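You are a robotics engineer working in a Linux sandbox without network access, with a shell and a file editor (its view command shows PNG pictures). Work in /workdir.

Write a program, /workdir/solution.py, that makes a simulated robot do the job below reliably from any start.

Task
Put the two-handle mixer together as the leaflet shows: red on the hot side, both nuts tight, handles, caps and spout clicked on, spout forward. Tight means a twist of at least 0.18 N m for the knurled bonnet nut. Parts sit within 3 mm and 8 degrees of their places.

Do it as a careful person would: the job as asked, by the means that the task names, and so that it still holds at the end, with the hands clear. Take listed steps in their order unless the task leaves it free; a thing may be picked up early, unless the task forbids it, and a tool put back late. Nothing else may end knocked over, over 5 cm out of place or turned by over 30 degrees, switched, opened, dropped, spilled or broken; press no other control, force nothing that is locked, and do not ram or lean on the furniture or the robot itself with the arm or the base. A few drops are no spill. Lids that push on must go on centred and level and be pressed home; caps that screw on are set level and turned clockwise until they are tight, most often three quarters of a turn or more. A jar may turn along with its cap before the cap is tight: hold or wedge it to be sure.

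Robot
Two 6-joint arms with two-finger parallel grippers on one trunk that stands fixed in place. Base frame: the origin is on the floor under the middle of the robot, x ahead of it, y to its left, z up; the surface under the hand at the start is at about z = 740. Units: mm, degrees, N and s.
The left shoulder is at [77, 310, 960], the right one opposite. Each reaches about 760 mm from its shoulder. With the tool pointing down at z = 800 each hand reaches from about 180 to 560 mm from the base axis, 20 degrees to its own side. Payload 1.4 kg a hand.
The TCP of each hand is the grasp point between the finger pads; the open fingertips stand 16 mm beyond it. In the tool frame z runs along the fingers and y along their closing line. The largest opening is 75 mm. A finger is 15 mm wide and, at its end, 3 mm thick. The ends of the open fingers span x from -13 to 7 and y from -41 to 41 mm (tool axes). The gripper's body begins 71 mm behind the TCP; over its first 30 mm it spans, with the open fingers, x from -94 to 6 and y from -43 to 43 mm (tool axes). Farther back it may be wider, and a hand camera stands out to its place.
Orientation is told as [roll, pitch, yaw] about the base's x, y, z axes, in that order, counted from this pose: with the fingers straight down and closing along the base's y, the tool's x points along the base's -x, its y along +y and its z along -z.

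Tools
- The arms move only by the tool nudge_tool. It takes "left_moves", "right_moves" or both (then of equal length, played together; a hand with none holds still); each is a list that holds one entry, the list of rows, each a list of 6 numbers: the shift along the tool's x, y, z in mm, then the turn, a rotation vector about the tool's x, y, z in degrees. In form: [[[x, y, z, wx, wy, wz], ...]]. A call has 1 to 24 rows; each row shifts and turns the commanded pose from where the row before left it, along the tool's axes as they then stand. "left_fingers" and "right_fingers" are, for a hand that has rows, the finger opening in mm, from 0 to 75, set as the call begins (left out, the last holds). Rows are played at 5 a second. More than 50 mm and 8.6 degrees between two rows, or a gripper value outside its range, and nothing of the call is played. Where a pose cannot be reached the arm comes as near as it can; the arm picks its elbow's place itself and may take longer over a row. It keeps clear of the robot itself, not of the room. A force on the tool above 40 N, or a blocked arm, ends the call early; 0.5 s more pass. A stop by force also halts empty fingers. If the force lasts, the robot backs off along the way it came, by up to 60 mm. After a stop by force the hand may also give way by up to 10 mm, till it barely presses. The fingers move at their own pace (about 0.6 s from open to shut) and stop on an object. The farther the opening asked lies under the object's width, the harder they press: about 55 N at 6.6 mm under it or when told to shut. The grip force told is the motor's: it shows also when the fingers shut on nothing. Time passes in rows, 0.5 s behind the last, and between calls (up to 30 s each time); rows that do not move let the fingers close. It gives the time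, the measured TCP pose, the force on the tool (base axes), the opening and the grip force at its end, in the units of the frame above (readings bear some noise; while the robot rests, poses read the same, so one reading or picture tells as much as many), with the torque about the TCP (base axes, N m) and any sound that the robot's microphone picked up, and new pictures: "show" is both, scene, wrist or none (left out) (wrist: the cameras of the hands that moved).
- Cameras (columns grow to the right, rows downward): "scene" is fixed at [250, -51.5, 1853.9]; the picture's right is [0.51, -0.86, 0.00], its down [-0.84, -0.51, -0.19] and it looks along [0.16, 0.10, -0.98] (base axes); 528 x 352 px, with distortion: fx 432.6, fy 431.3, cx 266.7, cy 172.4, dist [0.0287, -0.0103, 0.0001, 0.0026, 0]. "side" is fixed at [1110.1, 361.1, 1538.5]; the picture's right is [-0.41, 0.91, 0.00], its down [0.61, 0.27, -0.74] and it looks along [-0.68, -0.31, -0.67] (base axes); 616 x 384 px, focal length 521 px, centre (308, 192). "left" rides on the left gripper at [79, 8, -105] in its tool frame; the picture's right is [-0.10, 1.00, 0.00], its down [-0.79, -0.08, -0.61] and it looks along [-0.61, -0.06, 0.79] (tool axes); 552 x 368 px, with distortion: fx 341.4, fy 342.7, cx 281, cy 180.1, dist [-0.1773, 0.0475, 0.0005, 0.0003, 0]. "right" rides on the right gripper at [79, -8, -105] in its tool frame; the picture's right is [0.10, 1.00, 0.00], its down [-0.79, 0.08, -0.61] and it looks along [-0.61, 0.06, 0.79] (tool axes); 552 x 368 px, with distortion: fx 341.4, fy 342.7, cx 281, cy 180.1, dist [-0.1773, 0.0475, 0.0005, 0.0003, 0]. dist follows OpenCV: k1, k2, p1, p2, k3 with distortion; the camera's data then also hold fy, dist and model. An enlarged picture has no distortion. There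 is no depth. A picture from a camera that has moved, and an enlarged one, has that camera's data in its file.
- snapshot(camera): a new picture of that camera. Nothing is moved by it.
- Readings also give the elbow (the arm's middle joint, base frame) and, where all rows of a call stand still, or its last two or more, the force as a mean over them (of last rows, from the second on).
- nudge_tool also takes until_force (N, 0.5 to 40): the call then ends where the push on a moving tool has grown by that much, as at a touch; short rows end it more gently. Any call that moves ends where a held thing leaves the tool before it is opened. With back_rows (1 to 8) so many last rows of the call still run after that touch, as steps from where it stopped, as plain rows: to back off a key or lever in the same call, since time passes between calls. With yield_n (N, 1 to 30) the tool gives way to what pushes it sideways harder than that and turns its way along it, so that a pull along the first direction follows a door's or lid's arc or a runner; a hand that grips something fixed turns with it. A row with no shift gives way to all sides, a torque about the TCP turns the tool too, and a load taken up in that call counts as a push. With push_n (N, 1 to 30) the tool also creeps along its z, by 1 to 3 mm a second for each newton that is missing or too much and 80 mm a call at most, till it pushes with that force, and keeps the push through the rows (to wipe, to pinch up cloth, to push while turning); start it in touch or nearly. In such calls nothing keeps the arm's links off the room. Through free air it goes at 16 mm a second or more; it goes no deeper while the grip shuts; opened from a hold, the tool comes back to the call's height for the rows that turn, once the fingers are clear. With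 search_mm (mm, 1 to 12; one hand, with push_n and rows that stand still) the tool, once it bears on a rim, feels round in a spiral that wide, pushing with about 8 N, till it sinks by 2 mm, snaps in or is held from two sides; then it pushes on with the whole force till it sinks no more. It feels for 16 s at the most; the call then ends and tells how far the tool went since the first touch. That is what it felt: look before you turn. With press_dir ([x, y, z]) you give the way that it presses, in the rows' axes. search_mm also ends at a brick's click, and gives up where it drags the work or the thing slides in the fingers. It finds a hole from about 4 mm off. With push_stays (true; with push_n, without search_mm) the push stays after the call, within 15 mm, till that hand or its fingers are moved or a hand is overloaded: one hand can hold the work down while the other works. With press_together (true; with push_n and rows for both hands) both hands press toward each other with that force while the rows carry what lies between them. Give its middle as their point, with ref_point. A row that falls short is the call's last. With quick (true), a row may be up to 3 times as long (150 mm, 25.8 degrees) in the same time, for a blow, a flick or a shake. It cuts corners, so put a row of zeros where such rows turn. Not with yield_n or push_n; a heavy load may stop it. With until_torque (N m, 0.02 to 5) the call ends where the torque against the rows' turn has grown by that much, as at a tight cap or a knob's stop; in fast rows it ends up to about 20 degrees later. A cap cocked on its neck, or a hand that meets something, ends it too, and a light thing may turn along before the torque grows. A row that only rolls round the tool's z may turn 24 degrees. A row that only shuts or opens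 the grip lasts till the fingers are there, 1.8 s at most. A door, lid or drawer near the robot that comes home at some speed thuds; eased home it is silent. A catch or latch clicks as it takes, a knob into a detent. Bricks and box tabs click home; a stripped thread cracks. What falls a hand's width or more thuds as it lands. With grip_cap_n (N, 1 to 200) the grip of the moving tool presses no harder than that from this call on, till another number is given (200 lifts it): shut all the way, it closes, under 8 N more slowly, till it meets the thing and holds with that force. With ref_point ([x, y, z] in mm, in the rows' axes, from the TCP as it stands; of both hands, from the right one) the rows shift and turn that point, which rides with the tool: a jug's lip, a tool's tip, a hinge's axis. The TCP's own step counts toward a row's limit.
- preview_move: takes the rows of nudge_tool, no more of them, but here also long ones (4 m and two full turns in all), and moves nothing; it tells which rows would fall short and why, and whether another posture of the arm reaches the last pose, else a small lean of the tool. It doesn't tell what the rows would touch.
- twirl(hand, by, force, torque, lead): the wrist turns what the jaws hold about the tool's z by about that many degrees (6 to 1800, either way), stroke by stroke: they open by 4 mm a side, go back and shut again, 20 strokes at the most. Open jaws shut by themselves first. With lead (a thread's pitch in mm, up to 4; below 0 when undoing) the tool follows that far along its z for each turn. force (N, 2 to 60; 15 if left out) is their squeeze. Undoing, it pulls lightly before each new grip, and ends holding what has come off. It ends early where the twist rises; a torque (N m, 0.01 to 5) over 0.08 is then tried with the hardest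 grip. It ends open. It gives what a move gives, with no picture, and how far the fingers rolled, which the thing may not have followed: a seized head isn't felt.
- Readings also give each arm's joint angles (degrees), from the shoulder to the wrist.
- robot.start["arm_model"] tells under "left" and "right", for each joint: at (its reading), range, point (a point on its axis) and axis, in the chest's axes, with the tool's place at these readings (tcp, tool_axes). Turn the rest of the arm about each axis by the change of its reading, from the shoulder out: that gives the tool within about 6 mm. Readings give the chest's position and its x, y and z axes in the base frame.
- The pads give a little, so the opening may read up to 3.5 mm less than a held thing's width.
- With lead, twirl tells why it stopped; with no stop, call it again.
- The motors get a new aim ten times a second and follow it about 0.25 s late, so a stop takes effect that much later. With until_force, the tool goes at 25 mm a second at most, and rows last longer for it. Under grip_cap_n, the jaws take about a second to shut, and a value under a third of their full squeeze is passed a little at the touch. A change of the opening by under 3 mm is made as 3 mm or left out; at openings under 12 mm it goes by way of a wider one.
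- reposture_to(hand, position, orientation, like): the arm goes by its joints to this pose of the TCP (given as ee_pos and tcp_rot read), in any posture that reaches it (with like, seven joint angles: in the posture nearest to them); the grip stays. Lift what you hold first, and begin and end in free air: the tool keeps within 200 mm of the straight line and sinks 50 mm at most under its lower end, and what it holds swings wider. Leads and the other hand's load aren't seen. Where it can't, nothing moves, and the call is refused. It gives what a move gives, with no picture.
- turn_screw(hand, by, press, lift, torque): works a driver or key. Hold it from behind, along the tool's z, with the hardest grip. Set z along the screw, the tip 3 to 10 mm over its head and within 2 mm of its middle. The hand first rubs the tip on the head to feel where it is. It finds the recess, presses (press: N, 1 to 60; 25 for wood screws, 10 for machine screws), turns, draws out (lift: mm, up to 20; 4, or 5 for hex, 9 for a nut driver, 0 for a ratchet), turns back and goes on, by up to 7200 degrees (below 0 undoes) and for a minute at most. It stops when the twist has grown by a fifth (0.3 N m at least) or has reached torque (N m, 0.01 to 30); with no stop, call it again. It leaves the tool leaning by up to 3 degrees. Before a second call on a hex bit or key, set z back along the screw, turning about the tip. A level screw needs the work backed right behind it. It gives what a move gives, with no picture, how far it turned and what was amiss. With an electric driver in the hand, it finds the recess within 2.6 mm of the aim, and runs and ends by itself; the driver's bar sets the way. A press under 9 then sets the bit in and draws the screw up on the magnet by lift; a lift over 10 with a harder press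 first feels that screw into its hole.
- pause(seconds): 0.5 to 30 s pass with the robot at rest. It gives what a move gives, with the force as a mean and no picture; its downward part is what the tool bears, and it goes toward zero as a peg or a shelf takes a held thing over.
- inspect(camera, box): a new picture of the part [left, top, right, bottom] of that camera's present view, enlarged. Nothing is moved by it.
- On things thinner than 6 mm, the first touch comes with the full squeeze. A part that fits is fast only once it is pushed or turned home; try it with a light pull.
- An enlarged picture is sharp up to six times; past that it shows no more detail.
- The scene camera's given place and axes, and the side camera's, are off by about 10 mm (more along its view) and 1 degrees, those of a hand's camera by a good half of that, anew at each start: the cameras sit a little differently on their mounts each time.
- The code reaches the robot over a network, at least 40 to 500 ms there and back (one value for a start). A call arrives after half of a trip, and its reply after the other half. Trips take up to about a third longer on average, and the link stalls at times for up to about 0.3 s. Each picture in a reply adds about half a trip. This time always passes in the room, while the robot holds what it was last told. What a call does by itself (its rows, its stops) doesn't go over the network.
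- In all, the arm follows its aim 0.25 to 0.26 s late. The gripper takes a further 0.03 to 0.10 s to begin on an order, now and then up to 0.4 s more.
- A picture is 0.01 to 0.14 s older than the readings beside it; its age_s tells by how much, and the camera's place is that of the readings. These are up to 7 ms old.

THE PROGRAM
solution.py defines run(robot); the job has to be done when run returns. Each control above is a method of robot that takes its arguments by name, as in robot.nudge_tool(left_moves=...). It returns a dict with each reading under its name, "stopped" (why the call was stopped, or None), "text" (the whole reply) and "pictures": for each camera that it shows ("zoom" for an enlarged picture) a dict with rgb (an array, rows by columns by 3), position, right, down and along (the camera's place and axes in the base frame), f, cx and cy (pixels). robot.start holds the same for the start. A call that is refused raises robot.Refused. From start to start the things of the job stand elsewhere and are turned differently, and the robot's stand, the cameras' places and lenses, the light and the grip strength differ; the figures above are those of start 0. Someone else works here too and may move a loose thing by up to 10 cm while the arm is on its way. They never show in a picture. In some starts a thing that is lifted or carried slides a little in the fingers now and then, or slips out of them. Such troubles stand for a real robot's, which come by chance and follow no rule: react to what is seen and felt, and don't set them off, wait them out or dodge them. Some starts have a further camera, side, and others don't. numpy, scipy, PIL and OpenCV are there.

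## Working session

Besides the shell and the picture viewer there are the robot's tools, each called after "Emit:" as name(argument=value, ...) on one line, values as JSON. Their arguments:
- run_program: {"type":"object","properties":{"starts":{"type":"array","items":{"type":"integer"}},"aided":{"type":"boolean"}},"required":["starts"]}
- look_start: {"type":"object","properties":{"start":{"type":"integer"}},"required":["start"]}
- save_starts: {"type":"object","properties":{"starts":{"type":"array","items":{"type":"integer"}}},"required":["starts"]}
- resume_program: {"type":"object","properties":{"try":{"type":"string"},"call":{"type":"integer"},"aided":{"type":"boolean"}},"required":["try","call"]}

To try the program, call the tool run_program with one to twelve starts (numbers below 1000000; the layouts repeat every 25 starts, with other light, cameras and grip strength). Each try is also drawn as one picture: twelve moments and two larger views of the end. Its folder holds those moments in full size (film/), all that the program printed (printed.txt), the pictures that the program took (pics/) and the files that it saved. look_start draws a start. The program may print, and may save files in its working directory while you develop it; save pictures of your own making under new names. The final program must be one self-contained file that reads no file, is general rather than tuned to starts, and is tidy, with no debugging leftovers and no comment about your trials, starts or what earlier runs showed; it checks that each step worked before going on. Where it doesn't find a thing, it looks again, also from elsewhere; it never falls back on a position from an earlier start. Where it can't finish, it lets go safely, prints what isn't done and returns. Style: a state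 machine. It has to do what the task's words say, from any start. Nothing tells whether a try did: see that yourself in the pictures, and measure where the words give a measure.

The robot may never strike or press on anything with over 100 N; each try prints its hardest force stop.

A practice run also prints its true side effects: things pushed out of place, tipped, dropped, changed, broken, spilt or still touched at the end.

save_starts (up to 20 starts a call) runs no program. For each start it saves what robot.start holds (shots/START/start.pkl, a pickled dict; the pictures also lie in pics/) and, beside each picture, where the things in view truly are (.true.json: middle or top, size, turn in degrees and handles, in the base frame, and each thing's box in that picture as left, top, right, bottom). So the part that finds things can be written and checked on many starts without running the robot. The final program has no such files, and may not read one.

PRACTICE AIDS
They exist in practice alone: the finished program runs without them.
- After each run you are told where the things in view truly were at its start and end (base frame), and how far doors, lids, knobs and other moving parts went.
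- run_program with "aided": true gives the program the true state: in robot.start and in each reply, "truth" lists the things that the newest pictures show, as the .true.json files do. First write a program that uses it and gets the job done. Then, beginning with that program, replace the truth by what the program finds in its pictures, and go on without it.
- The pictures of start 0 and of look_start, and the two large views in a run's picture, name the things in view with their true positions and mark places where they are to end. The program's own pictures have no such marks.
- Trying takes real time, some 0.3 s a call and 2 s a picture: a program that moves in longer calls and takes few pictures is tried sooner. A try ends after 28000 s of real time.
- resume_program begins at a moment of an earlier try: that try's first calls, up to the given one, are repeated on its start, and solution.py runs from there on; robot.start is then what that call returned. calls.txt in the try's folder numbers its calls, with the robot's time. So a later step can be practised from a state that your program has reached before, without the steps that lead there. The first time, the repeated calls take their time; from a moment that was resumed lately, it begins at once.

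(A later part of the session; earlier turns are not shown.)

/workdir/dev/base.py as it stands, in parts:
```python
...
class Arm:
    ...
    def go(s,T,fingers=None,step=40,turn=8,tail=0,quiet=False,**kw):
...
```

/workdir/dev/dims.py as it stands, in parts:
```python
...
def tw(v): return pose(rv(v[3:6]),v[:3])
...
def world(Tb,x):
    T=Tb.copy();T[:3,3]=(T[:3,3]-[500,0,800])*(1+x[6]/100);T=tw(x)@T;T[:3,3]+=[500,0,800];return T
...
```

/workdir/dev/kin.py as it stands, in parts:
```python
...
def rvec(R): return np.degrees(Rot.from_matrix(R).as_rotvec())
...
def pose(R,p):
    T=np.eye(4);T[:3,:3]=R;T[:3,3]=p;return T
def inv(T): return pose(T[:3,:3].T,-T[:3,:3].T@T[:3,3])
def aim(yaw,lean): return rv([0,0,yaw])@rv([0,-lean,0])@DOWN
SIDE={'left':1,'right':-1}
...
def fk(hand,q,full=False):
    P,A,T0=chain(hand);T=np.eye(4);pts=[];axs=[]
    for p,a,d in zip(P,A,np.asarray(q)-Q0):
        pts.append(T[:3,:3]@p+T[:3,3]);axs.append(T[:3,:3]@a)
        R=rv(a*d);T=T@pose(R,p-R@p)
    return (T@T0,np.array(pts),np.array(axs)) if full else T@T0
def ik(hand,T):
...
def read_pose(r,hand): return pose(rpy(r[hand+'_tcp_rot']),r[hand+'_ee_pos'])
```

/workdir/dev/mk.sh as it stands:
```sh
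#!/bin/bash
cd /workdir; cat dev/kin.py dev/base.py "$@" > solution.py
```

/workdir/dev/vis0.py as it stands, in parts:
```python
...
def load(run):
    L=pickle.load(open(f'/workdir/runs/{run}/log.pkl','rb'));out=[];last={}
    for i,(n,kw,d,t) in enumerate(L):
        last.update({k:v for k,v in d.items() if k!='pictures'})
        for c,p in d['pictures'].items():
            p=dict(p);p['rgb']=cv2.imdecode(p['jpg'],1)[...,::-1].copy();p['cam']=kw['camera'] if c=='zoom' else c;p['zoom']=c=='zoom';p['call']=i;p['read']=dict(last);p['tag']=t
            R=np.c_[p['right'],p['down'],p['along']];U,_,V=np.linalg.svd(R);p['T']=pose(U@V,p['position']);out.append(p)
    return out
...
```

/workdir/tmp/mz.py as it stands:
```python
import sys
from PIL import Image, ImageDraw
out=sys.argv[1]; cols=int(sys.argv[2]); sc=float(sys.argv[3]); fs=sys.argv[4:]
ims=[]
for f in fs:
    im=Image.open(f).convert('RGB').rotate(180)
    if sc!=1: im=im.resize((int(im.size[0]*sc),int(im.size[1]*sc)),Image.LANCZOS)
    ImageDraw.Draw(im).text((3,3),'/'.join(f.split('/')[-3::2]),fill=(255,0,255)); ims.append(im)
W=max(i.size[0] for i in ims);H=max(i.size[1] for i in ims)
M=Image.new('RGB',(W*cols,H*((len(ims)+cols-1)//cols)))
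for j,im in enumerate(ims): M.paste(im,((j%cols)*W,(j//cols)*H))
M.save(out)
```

View /workdir/tmp/a.png

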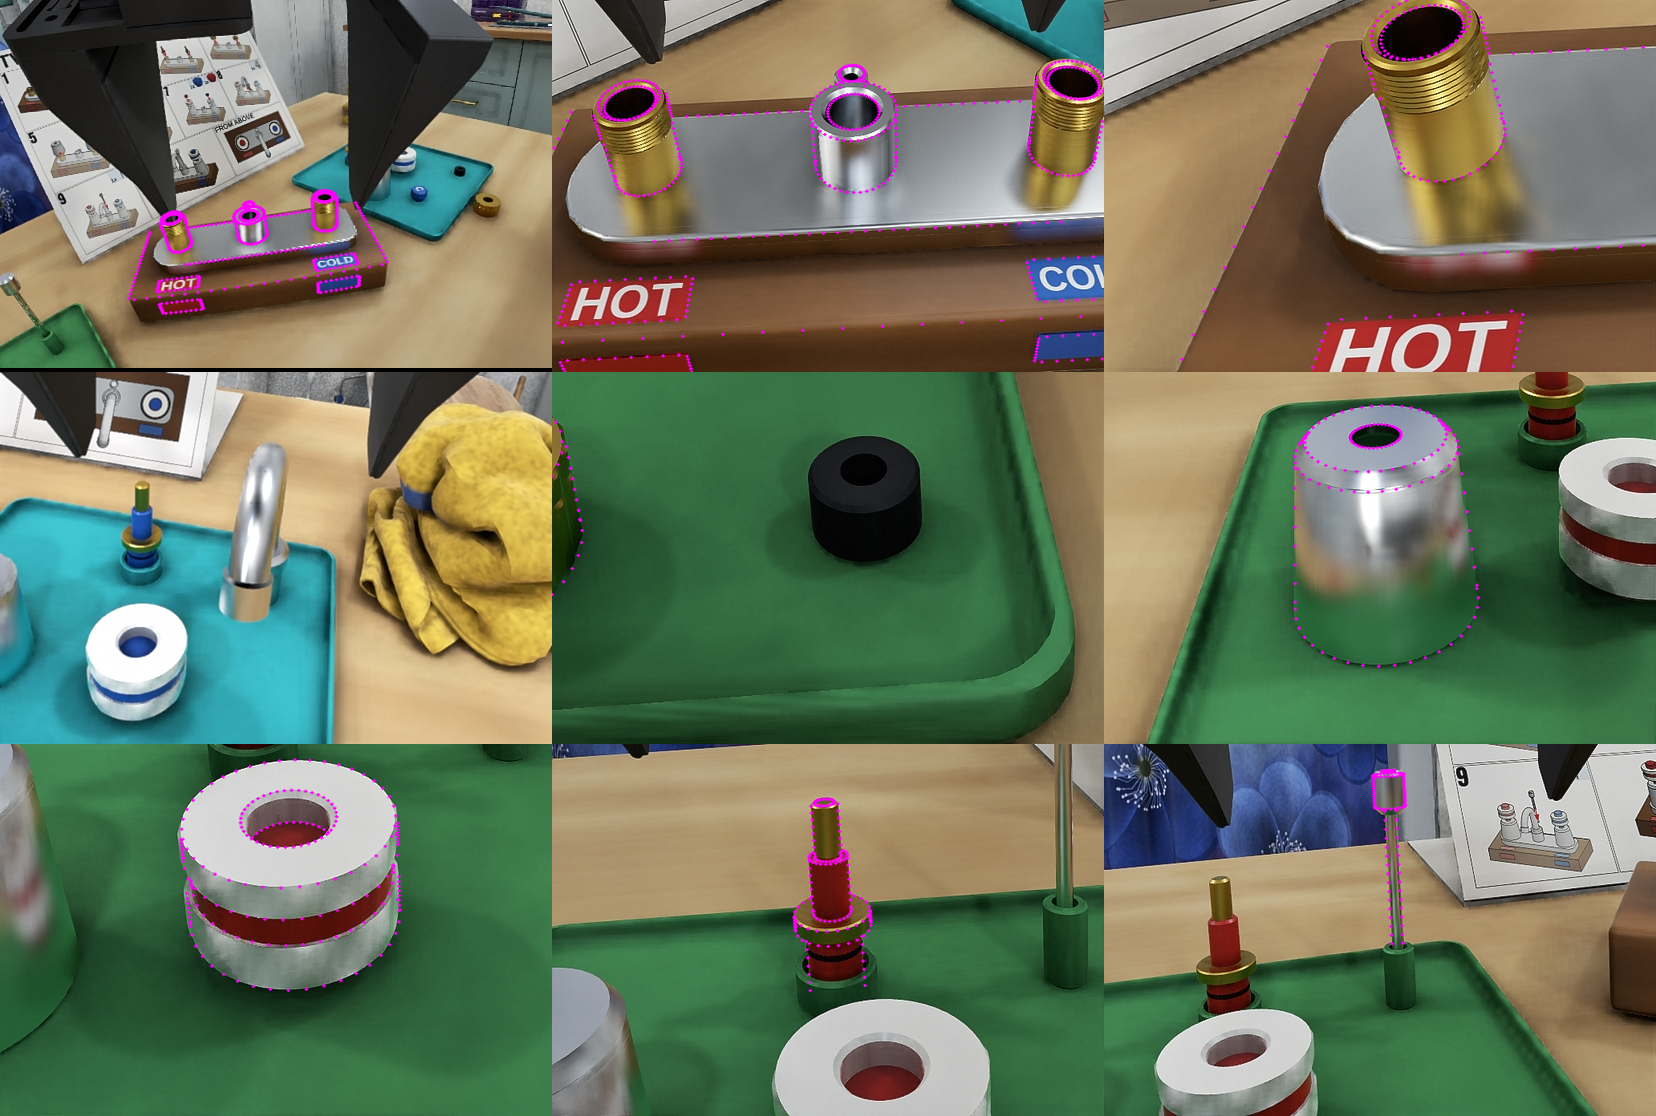

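```bash
cd /workdir; rm tmp/a.png; cat > dev/armfit2.py <<'E'
import sys;sys.path.insert(0,'/workdir/dev')
from dims import *
P,X=pickle.load(open('/workdir/tmp/ba0.pkl','rb'));gx=np.load('/workdir/tmp/gauge.npy')
P=[p for p in P if p['n']>140]
def grav(h,q):
    T,pts,axs=fk(h,q,True)
    com=[(pts[1]+pts[2])/2,(pts[2]+pts[3])/2,pts[3],pts[4],T[:3,3]-100*T[:3,2]-40*T[:3,0]];m=[1.4,1.0,.45,.4,.7]
    return np.array([sum(axs[j]@np.cross(com[k]-pts[j],[0,0,-9.81*m[k]]) for k in range(max(j-1,0),5))/1000 for j in range(6)])
for p in P:
    h=p['cam'];p['Tr']=read_pose(p['read'],h);p['q']=ik(h,p['Tr'])[0];p['M']=inv(p['Tr'])@p['T'];p['g']=grav(h,p['q']);p['W']=world(p['Tb'],gx)
def tool(a,p,mode):
    return tw(a[18:24]*('b' in mode))@fk(p['cam'],p['q']+a[:6]+a[6:12]*p['g']*('g' in mode))@tw(a[24:30]*('t' in mode))
for h in SIDE:
  Q=[p for p in P if p['cam']==h];print(h,Q[0]['M'].ravel())
  for mode in ['','g','b','gb']:
    def res(a,prior=True):
        out=[]
        for p in Q:
            M=tool(a,p,mode)@p['M']@tw(a[12:18]);out.append(np.r_[p['W'][:3,3]-M[:3,3],3*rvec(p['W'][:3,:3]@M[:3,:3].T)])
        if not prior: return np.array(out)
        s=np.r_[[3]*6,[1]*6,[5]*3,[.5]*3,[5]*3,[1]*3,[1]*6]
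        return np.r_[np.ravel(out),a/s*.7]
    a=least_squares(res,np.zeros(30),max_nfev=10).x;e=res(a,False)
    print(mode,'rms',np.sqrt((e**2).mean(0))/[1,1,1,3,3,3],'\n  dq',a[:6],'flex',a[6:12],'\n  mount',a[12:18],'base',a[18:24])
    if mode=='g':
        print([round(float(v),3) for v in a[:18]])
        for p in Q[::5]: T=tool(a,p,mode);print('    ',p['Tr'][:3,3],T[:3,3]-p['Tr'][:3,3],rvec(T[:3,:3]@p['Tr'][:3,:3].T))
E
python3 dev/armfit2.py
cat > dev/e4.py <<'E'
def main(R):
    A=Arm(R,'left');B=Arm(R,'right')
    B.go(pose(aim(0,0),[400,-110,900]),fingers=40,tail=2)
    A.go(pose(aim(-90,48),[390,90,910]),tail=2,show='wrist')
    R.inspect(camera='left',box=[210,120,350,214])
    B.go(pose(aim(60,0),[400,-110,900]),fingers=40,tail=2)
    R.snapshot(camera='left');R.inspect(camera='left',box=[210,120,350,214])
    B.go(pose(aim(0,0),[400,-110,880]),fingers=0,tail=3)
    R.snapshot(camera='left')
    R.inspect(camera='right',box=[220,120,340,200])
    B.go(pose(aim(0,0),[400,-110,880]),fingers=20,tail=3)
    R.inspect(camera='right',box=[200,110,360,216])
    A.go(pose(aim(-90,48),[380,230,940]),tail=2,show='wrist')
    R.inspect(camera='scene',box=[230,170,380,320])
E
dev/mk.sh dev/e4.py
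```

```text
left [  -0.1    -0.79   -0.61   79.03    1.     -0.08   -0.06    7.38    0.     -0.61    0.79 -104.37    0.      0.      0.      1.  ]
 rms [2.13 2.59 1.48 0.22 0.37 0.1 ] 
  dq [-0.61  1.48 -1.25  2.48  0.98  2.18] flex [ 0. -0.  0.  0. -0. -0.] 
  mount [-2.46  0.95  3.03 -0.25 -0.08 -0.  ] base [0. 0. 0. 0. 0. 0.]
g rms [2.09 2.58 1.46 0.2  0.33 0.1 ] 
  dq [-0.61  1.63 -3.21  2.35  1.03  2.17] flex [ 0.   -0.02  0.39  0.22  0.65 -0.14] 
  mount [-2.57  1.1   3.25 -0.3  -0.09 -0.03] base [0. 0. 0. 0. 0. 0.]
[-0.611, 1.631, -3.214, 2.346, 1.025, 2.165, 0.0, -0.021, 0.392, 0.224, 0.654, -0.139, -2.574, 1.099, 3.251, -0.302, -0.091, -0.035]
     [ 271.7  449.8 1025.9] [-6.25  1.21  0.46] [-0.39  2.72  2.76]
     [457.2 -22.  894.5] [-1.55 10.07 -7.94] [1.86 1.84 2.98]
     [421.5  -8.8 923. ] [-0.5   9.01 -7.52] [1.72 1.66 2.94]
     [341.4   4.9 889.4] [ 1.71  6.93 -6.97] [1.31 1.39 2.75]
     [345.2 -55.  879.2] [ 2.81  7.38 -6.87] [1.32 0.8  2.63]
     [ 273.6  452.2 1027.1] [-6.29  1.2   0.37] [-0.41  2.72  2.77]
     [530.2 222.1 863.2] [-3.26  7.07 -9.81] [-0.22  2.55  2.86]
     [423.7 138.2 827.9] [-0.97  6.71 -5.81] [0.82 1.88 2.93]
b rms [1.86 0.84 1.1  0.14 0.33 0.1 ] 
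  dq [-1.32  0.62  0.18  2.    0.67  2.85] flex [ 0.  0.  0.  0. -0.  0.] 
  mount [-2.41 -2.71 -0.05 -0.15  0.12  0.11] base [ 8.65  7.   -0.36  0.29 -0.32 -1.33]
gb rms [1.78 0.79 0.99 0.11 0.3  0.09] 
  dq [-1.47  0.01 -1.4   2.    0.94  2.76] flex [ 0.    0.05  0.3   0.6   0.86 -0.03] 
  mount [-1.93 -2.59 -0.2  -0.25  0.06  0.02] base [ 8.49  2.47 -0.89  0.09 -0.34 -1.49]
right [   0.1    -0.79   -0.61   79.59    1.      0.08    0.06   -7.09   -0.     -0.61    0.79 -105.1     0.      0.      0.      1.  ]
 rms [1.58 2.35 0.92 0.23 0.13 0.16] 
  dq [ 0.3   1.02 -0.52  0.66  1.19 -4.8 ] flex [-0.  0. -0.  0. -0. -0.] 
  mount [-6.38  4.43  2.77  0.61  0.13 -0.14] base [0. 0. 0. 0. 0. 0.]
g rms [1.57 2.36 0.82 0.21 0.16 0.16] 
  dq [ 0.29  1.26 -1.55  0.74  1.16 -4.8 ] flex [-0.   -0.02  0.21 -0.3   0.49 -0.06] 
  mount [-6.39  4.77  2.67  0.56  0.11 -0.16] base [0. 0. 0. 0. 0. 0.]
[0.29, 1.255, -1.554, 0.737, 1.164, -4.804, -0.0, -0.022, 0.206, -0.299, 0.492, -0.056, -6.385, 4.773, 2.673, 0.562, 0.11, -0.162]
     [ 252.1 -475.8  974.2] [-1.39 -5.05 -1.65] [-0.06  1.86  5.1 ]
     [406.1 -52.6 901.4] [ 0.4  -5.19 -5.51] [-4.03 -0.09  3.83]
     [416.9 -31.9 936.9] [ 0.34 -5.06 -4.75] [-3.7   0.48  4.26]
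     [495.6 -89.7 917.5] [ 1.06 -4.54 -6.84] [-2.4  -0.5   4.56]
     [ 488.4 -120.5  902.3] [ 2.04 -3.46 -5.54] [-2.24 -0.19  4.73]
     [ 251.4 -476.1  973.8] [-1.4  -5.05 -1.65] [-0.07  1.87  5.09]
b rms [0.63 0.73 0.5  0.15 0.08 0.12] 
  dq [-0.85  0.34  0.58  0.63  0.81 -4.71] flex [-0. -0. -0.  0.  0.  0.] 
  mount [-6.49  2.37  0.03  0.54  0.01 -0.01] base [ 7.75 -5.07 -3.28 -0.35 -0.42  1.28]
gb rms [0.59 0.74 0.35 0.14 0.1  0.12] 
  dq [-0.98 -0.02 -0.32  0.79  0.92 -4.68] flex [-0.    0.04  0.17 -0.01  0.97  0.02] 
  mount [-6.41  2.29  0.06  0.48  0.    0.  ] base [ 8.4  -3.43 -3.4  -0.23 -0.48  1.47]
```

Emit:
run_program(starts=[0])

```text
start 0: the program ran to its end; ended at 18 s after 13 calls; force stops 0; side effects: none; picture: runs/008_start0/film.png
truly, at the start (base frame, mm): faucet body middle [537.0, -52.0, 783.0], turned -128.0 degrees; rubber seat middle [442.0, 146.0, 749.0], turned -10.0 degrees; hot cartridge middle [600.0, 230.0, 775.0], turned -90.0 degrees; cover bell middle [525.0, 290.0, 768.0], turned -90.0 degrees; rubber seat middle [445.0, -380.0, 749.0], turned -90.0 degrees; cold cartridge middle [600.0, -315.0, 775.0], turned -90.0 degrees; cover bell middle [525.0, -260.0, 768.0], turned -90.0 degrees; drain lift rod middle [600.0, 160.0, 794.0], turned -90.0 degrees; knurled bonnet nut middle [441.0, 205.0, 752.0], turned 18.0 degrees; red banded handle middle [529.0, 220.0, 759.0], turned 28.0 degrees; hot index cap middle [459.0, 366.0, 748.0], turned 37.0 degrees; knurled bonnet nut middle [383.0, -313.0, 748.0], turned 151.0 degrees; blue banded handle middle [525.0, -340.0, 759.0], turned -90.0 degrees; cold index cap middle [465.0, -280.0, 752.0], turned 140.0 degrees; faucet spout middle [564.0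, -385.0, 801.0], turned -90.0 degrees; faucet fittings tray middle [525.0, -320.0, 754.0], turned -90.0 degrees
truly, at the end (base frame, mm): faucet body middle [537.0, -52.0, 783.0], turned -128.0 degrees; rubber seat middle [442.0, 146.0, 749.0], turned -10.0 degrees; hot cartridge middle [600.0, 230.0, 775.0], turned -90.0 degrees; cover bell middle [525.0, 290.0, 768.0], turned -90.0 degrees; rubber seat middle [445.0, -380.0, 749.0], turned -90.0 degrees; cold cartridge middle [600.0, -315.0, 775.0], turned -90.0 degrees; cover bell middle [525.0, -260.0, 768.0], turned -90.0 degrees; drain lift rod middle [600.0, 160.0, 794.0], turned -90.0 degrees; knurled bonnet nut middle [441.0, 205.0, 752.0], turned 18.0 degrees; red banded handle middle [529.0, 220.0, 759.0], turned 28.0 degrees; hot index cap middle [459.0, 366.0, 748.0], turned 37.0 degrees; knurled bonnet nut middle [383.0, -313.0, 748.0], turned 151.0 degrees; blue banded handle middle [525.0, -340.0, 759.0], turned -90.0 degrees; cold index cap middle [465.0, -280.0, 752.0], turned 140.0 degrees; faucet spout middle [564.0, -385.0, 801.0], turned -90.0 degrees; faucet tray middle [525.0, 230.0, 754.0], turned -90.0 degrees
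1 r t 3.3 p [ 398.4 -108.7  899.4] e [-1.6  1.3 -0.6] [ 0.6 -0.3  0.1] F [-2.8, -2.8, -1.1] M [0.11, -0.02, -0.01] gap 40.0 0.1  
2 l t 7.0 p [388.8  94.9 909.5] e [-1.2  4.9 -0.5] [0.2  0.34 0.33] F [-1.0, 1.0, 0.5] M [0.03, 0.04, -0.01] gap 75.1 0.0  
4 r t 10.0 p [ 400.2 -110.5  896.8] e [ 0.2 -0.5 -3.2] [-0.06  0.5  -0.4 ] F [4.0, 1.3, -0.2] M [0.01, -0.02, 0.02] gap 40.0 0.0  
7 r t 13.4 p [ 398.6 -109.1  878. ] e [-1.4  0.9 -2. ] [-0.1  0.5  0.6] F [1.5, 1.8, -0.6] M [0.0, -0.01, 0.02] gap 0.0 41.8  
10 r t 15.7 p [ 398.7 -109.1  878. ] e [-1.3  0.9 -2. ] [-0.1  0.5  0.4] F [2.1, 0.7, -0.2] M [-0.05, 0.02, 0.0] gap 20.0 0.0  
12 l t 17.8 p [377.8 231.2 941.1] e [-2.2  1.2  1.1] [0.3 0.  0.1] F [-1.4, -0.8, -0.2] M [0.05, 0.0, 0.04] gap 75.1 0.1
```

```bash
cd /workdir; python3 tmp/mz.py tmp/a.png 3 1 $(ls runs/008_start0/pics/*.png | grep -v 000_)
```

```text
(no output)
```

View /workdir/tmp/a.png

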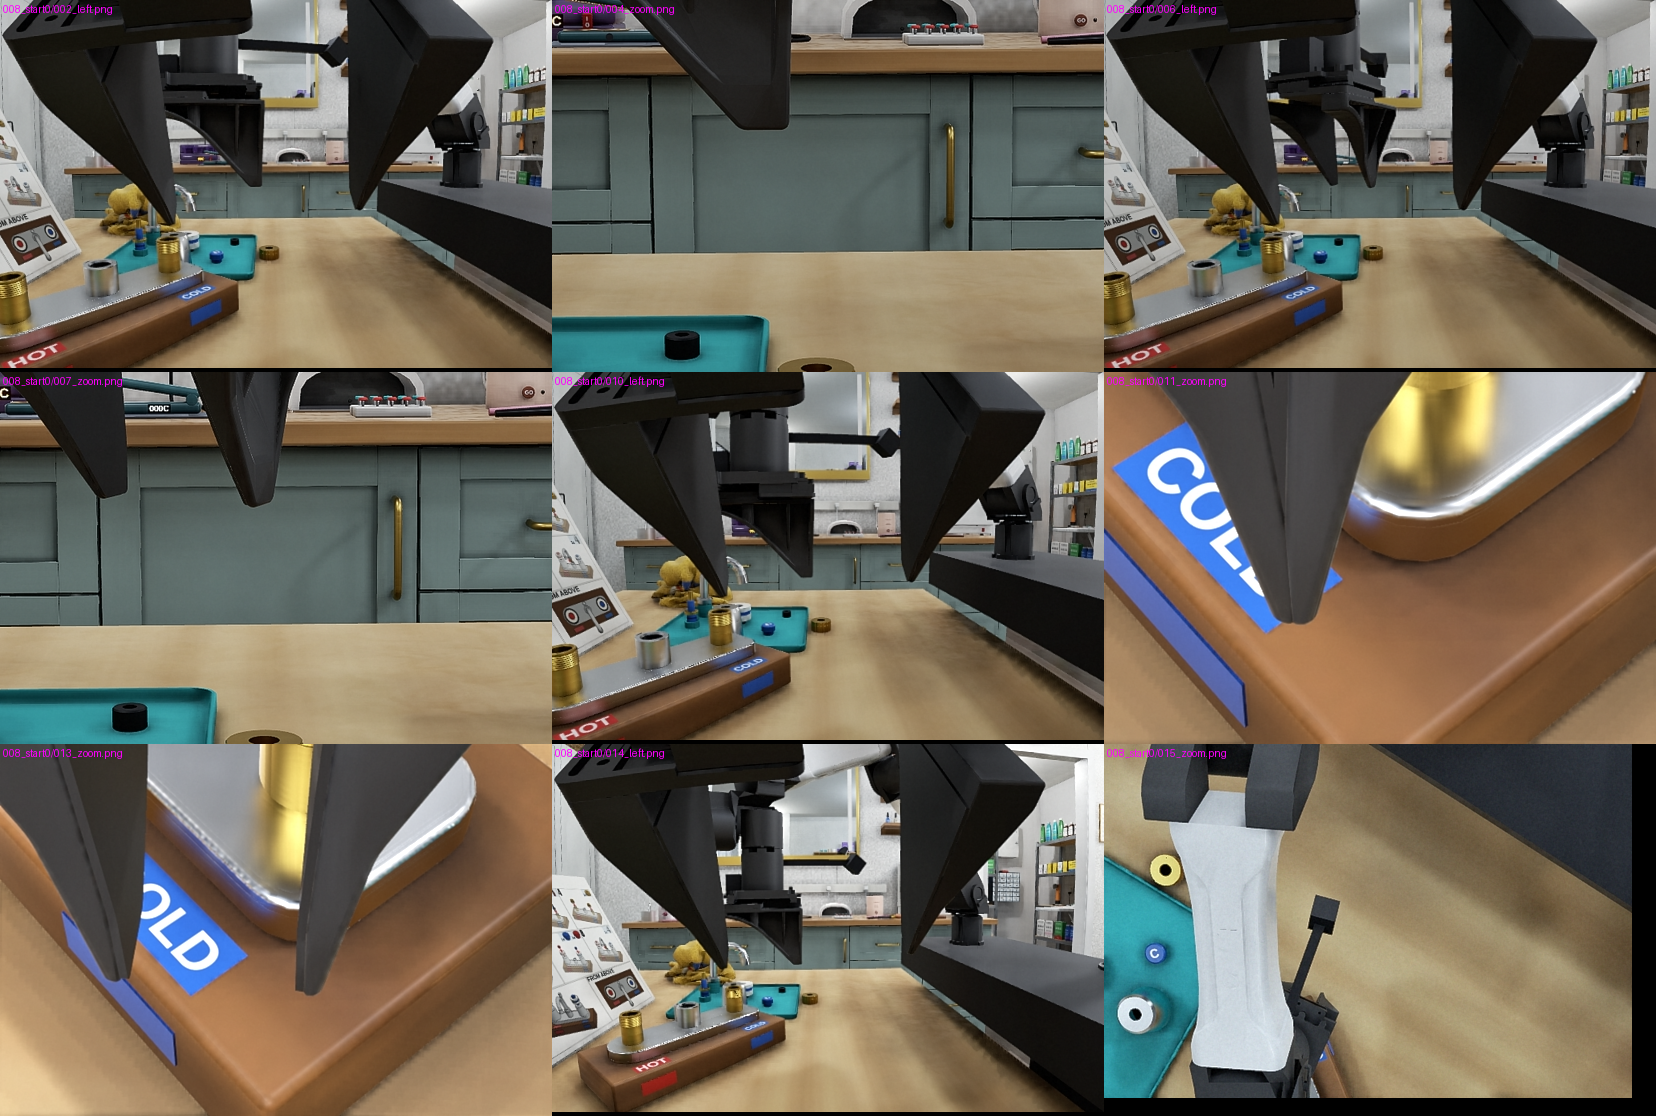

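```bash
cd /workdir; rm tmp/a.png; python3 - <<'E'
s=open('dev/armfit2.py').read()
s=s[:s.index("for h in SIDE:")]+'''
for h in SIDE:
  Q=[p for p in P if p['cam']==h]
  for mode in ['b','gb']:
    def res(a,prior=True):
        out=[]
        for p in Q:
            M=tool(a,p,mode)@p['M']@tw(a[12:18]);out.append(np.r_[p['W'][:3,3]-M[:3,3],3*rvec(p['W'][:3,:3]@M[:3,:3].T)])
        if not prior: return np.array(out)
        s=np.r_[[3]*6,[1]*6,[5]*3,[.5]*3,[15]*3,[.01]*3,[1]*6]
        return np.r_[np.ravel(out),a/s*.5]
    a=least_squares(res,np.zeros(30),max_nfev=30,loss='soft_l1').x;e=res(a,False)
    print(h,mode,'mad',1.5*np.median(np.abs(e),0)/[1,1,1,3,3,3],'\\n  dq',a[:6],'flex',a[6:12],'\\n  mount',a[12:18],'base',a[18:24])
    if mode=='gb':
        print([round(float(v),3) for v in a[:21]])
        for p,r in zip(Q,e):
            if np.abs(r).max()>1.6: print('    ',p['call'],p['n'],p['q'],p['g'][3:],r/[1,1,1,3,3,3])
'''
open('dev/armfit2.py','w').write(s)
E
python3 dev/armfit2.py
```

```text
left b mad [0.57 0.68 0.48 0.08 0.08 0.1 ] 
  dq [0.06 0.51 0.7  1.52 1.02 2.7 ] flex [-0.  0.  0.  0.  0. -0.] 
  mount [-2.42 -5.22  0.65 -0.18  0.16  0.09] base [10.75  0.16  5.9   0.02 -0.01 -0.  ]
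left gb mad [0.37 0.68 0.46 0.09 0.06 0.12] 
  dq [ 0.05 -0.03 -0.23  1.66  1.09  2.69] flex [-0.    0.04  0.15  0.55  1.09  0.01] 
  mount [-2.02 -4.77  0.66 -0.35  0.13  0.06] base [10.95 -0.75  4.1   0.01 -0.01 -0.  ]
[0.055, -0.031, -0.233, 1.66, 1.086, 2.686, -0.0, 0.044, 0.148, 0.552, 1.086, 0.005, -2.016, -4.766, 0.656, -0.353, 0.132, 0.055, 10.945, -0.745, 4.095]
     18 490 [ 17.82  16.66 123.18   9.65  98.7   15.37] [ 0.61 -0.05 -0.  ] [11.39 -2.51  6.07 -0.69 -1.86  0.07]
right b mad [0.83 0.95 0.69 0.19 0.1  0.18] 
  dq [ 0.47  0.18  0.57  0.61  1.23 -4.83] flex [ 0.  0.  0. -0.  0. -0.] 
  mount [-6.43  1.74  0.34  0.47 -0.03 -0.04] base [ 7.2   2.35 -0.02 -0.02 -0.01  0.  ]
right gb mad [0.63 0.82 0.58 0.15 0.09 0.21] 
  dq [ 0.56 -0.7  -0.78  0.97  1.32 -4.76] flex [0.   0.06 0.22 0.35 1.12 0.04] 
  mount [-6.34  1.9   0.27  0.39 -0.01 -0.01] base [ 8.29  2.25 -2.71 -0.01 -0.01  0.  ]
[0.556, -0.698, -0.782, 0.972, 1.317, -4.762, 0.0, 0.064, 0.222, 0.349, 1.121, 0.044, -6.34, 1.905, 0.271, 0.392, -0.011, -0.01, 8.292, 2.251, -2.705]
     0 187 [-36.27   4.36 101.39  73.72  90.73 -36.18] [-0.01 -0.02  0.  ] [ 0.74  0.2  -0.25  0.74 -0.07 -0.32]
     51 166 [-36.42   4.08 101.75  73.42  90.69 -36.33] [-0.01 -0.02  0.  ] [ 1.18  1.31  0.45  0.63 -0.02 -0.29]
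     0 187 [-36.27   4.36 101.39  73.72  90.73 -36.18] [-0.01 -0.02  0.  ] [ 0.74  0.2  -0.25  0.74 -0.07 -0.32]
```

```bash
cd /workdir; ls; ls dev tmp runs; cat dev/kin.py dev/base.py dev/mk.sh
```

```text
dev
pics
runs
shots
solution.py
start0
tmp
dev:
armfit.py
armfit2.py
ba.py
base.py
dims.py
e1.py
e2.py
e3.py
e4.py
find0.py
kin.py
mk.sh
shape.py
vis0.py

runs:
003_start0
004_start0
005_start0
005_start12
006_start0
007_start0
008_start0

tmp:
b.png
ba0.pkl
body.pkl
gauge.npy
kin0.py
m0.png
m1.png
mm.py
mont.py
mz.py
t.py
tab.py
import numpy as np
from scipy.spatial.transform import Rotation as Rot
DOWN=np.diag([-1.,1.,-1.])
def rv(v): return Rot.from_rotvec(np.radians(v)).as_matrix()
def rvec(R): return np.degrees(Rot.from_matrix(R).as_rotvec())
def rpy(r): return Rot.from_euler('xyz',r,degrees=True).as_matrix()@DOWN
def to_rpy(R): return Rot.from_matrix(R@DOWN).as_euler('xyz',degrees=True)
def pose(R,p):
    T=np.eye(4);T[:3,:3]=R;T[:3,3]=p;return T
def inv(T): return pose(T[:3,:3].T,-T[:3,:3].T@T[:3,3])
def aim(yaw,lean): return rv([0,0,yaw])@rv([0,-lean,0])@DOWN
SIDE={'left':1,'right':-1}
def chain(hand):
    s=SIDE[hand];y=300*s
    return (np.array([[60,y,920],[80,y,960],[80,y,1224],[325,y,1284],[325,y,1210],[325,y,1210.]]),
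            np.array([[0,0,-s],[0,1,0],[0,1,0],[0,1,0],[s,0,0],[0,0,s]],float),pose(DOWN,[281,y,1043.7]))
Q0=np.array([0,0,90,90,90,0.])
LO=np.array([-148,-88,2,-88,2,-118.]);HI=np.array([173,118,175,88,178,118.])
def fk(hand,q,full=False):
    P,A,T0=chain(hand);T=np.eye(4);pts=[];axs=[]
    for p,a,d in zip(P,A,np.asarray(q)-Q0):
        pts.append(T[:3,:3]@p+T[:3,3]);axs.append(T[:3,:3]@a)
        R=rv(a*d);T=T@pose(R,p-R@p)
    return (T@T0,np.array(pts),np.array(axs)) if full else T@T0
def ik(hand,T):
    s=SIDE[hand];R=T[:3,:3]
    W=T[:3,3]-166.3*R[:,2]-44*R[:,0]-[60,300*s,960]
    az=np.degrees(np.arctan2(W[1],W[0]))
    L=rv([0,0,-az])@R;z=L[:,2]
    side=np.degrees(np.arcsin(np.clip(z[1],-1,1)));lean=np.degrees(np.arctan2(z[0],-z[2]))
    r=np.hypot(W[0],W[1])-20-74*np.sin(np.radians(lean));h=W[2]+74*np.cos(np.radians(lean))
    d=np.hypot(r,h);a,b=264,np.hypot(245,60)
    if d>a+b: return None,a+b-d
    bend=np.degrees(np.arccos((d*d-a*a-b*b)/(2*a*b)))
    q2=90-np.degrees(np.arctan2(h,r))-np.degrees(np.arccos((a*a+d*d-b*b)/(2*a*d)))
    q3=bend+np.degrees(np.arctan2(60,245))
    M=(rv([0,-lean,0])@rv([side,0,0])).T@L@DOWN
    roll=np.degrees(np.arctan2(M[1,0],M[0,0]))
    return np.array([-s*az,q2,q3,180-lean-q2-q3,90+s*side,s*roll]),a+b-d
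def q6(r,hand): return np.delete(np.array(r[hand+'_joint angles']),2)
def read_pose(r,hand): return pose(rpy(r[hand+'_tcp_rot']),r[hand+'_ee_pos'])
import pickle,time
np.set_printoptions(precision=2,suppress=True,linewidth=170)
class Log:
    def __init__(s,robot):
        s.r=robot;s.log=[];s.start=robot.start;s.Refused=robot.Refused;s.n=0;s.last=dict(robot.start);s.add('start',{},robot.start);s.tag=None
    def add(s,name,kw,r):
        d={k:v for k,v in r.items() if k!='pictures'}
        d['pictures']={c:dict(p) for c,p in r.get('pictures',{}).items()}
        for p in d['pictures'].values():
            p['jpg']=__import__('cv2').imencode('.png',p.pop('rgb')[...,::-1])[1]
        s.log.append((name,kw,d,getattr(s,'tag',None)))
    def __getattr__(s,name):
        if name=='tag': raise AttributeError
        f=getattr(s.r,name)
        def g(**kw):
            r=f(**kw);s.n+=1;s.add(name,kw,r)
            if 'left_ee_pos' in r or 'right_ee_pos' in r: s.last.update(r)
            return r
        return g
    def save(s): pickle.dump(s.log,open('log.pkl','wb'))
def rows_between(A,B,step=40,turn=8):
    D=inv(A)@B;w=rvec(D[:3,:3]);n=int(max(1,np.ceil(np.linalg.norm(D[:3,3])/step),np.ceil(np.linalg.norm(w)/turn)))
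    rows=[];P=np.eye(4)
    for i in range(1,n+1):
        Q=pose(rv(w*i/n),D[:3,3]*i/n);E=inv(P)@Q;rows.append([float(x) for x in (*E[:3,3],*rvec(E[:3,:3]))]);P=Q
    return rows
class Arm:
    def __init__(s,R,hand): s.R=R;s.h=hand;s.cmd=read_pose(R.last,hand)
    @property
    def T(s): return read_pose(s.R.last,s.h)
    def go(s,T,fingers=None,step=40,turn=8,tail=0,quiet=False,**kw):
        rows=rows_between(s.cmd,T,step,turn)+[[0]*6]*tail
        for i in range(0,len(rows),24):
            k=dict(kw);k[s.h+'_moves']=[rows[i:i+24]]
            if fingers is not None:k[s.h+'_fingers']=fingers
            if i+24<len(rows):k.pop('show',None)
            r=s.R.nudge_tool(**k)
            bad=r['stopped'] or 'out of reach' in r['text']
            if bad:break
        s.cmd=T if not bad else s.T
        if 'out of reach' in r['text']: print([l for l in r['text'].split('\n') if 'reach' in l])
        if not quiet: s.say(T,r)
        return r
    def say(s,T,r):
        h=s.h;l=s.R.last
        print(s.R.n,h[0],'t',l['clock'],'p',s.T[:3,3],'e',s.T[:3,3]-T[:3,3],rvec(s.T[:3,:3]@T[:3,:3].T),'F',l[h+'_contact_force'],'M',l[h+'_wrist_torque'],'gap',l[h+'_finger_gap'],l[h+'_gripper_force'],r['stopped'] or '',{k:v for k,v in r.items() if 'sound' in k} or '')
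def run(robot):
    R=Log(robot)
    try: main(R)
    finally: R.save()
#!/bin/bash
cd /workdir; cat dev/kin.py dev/base.py "$@" > solution.py
```

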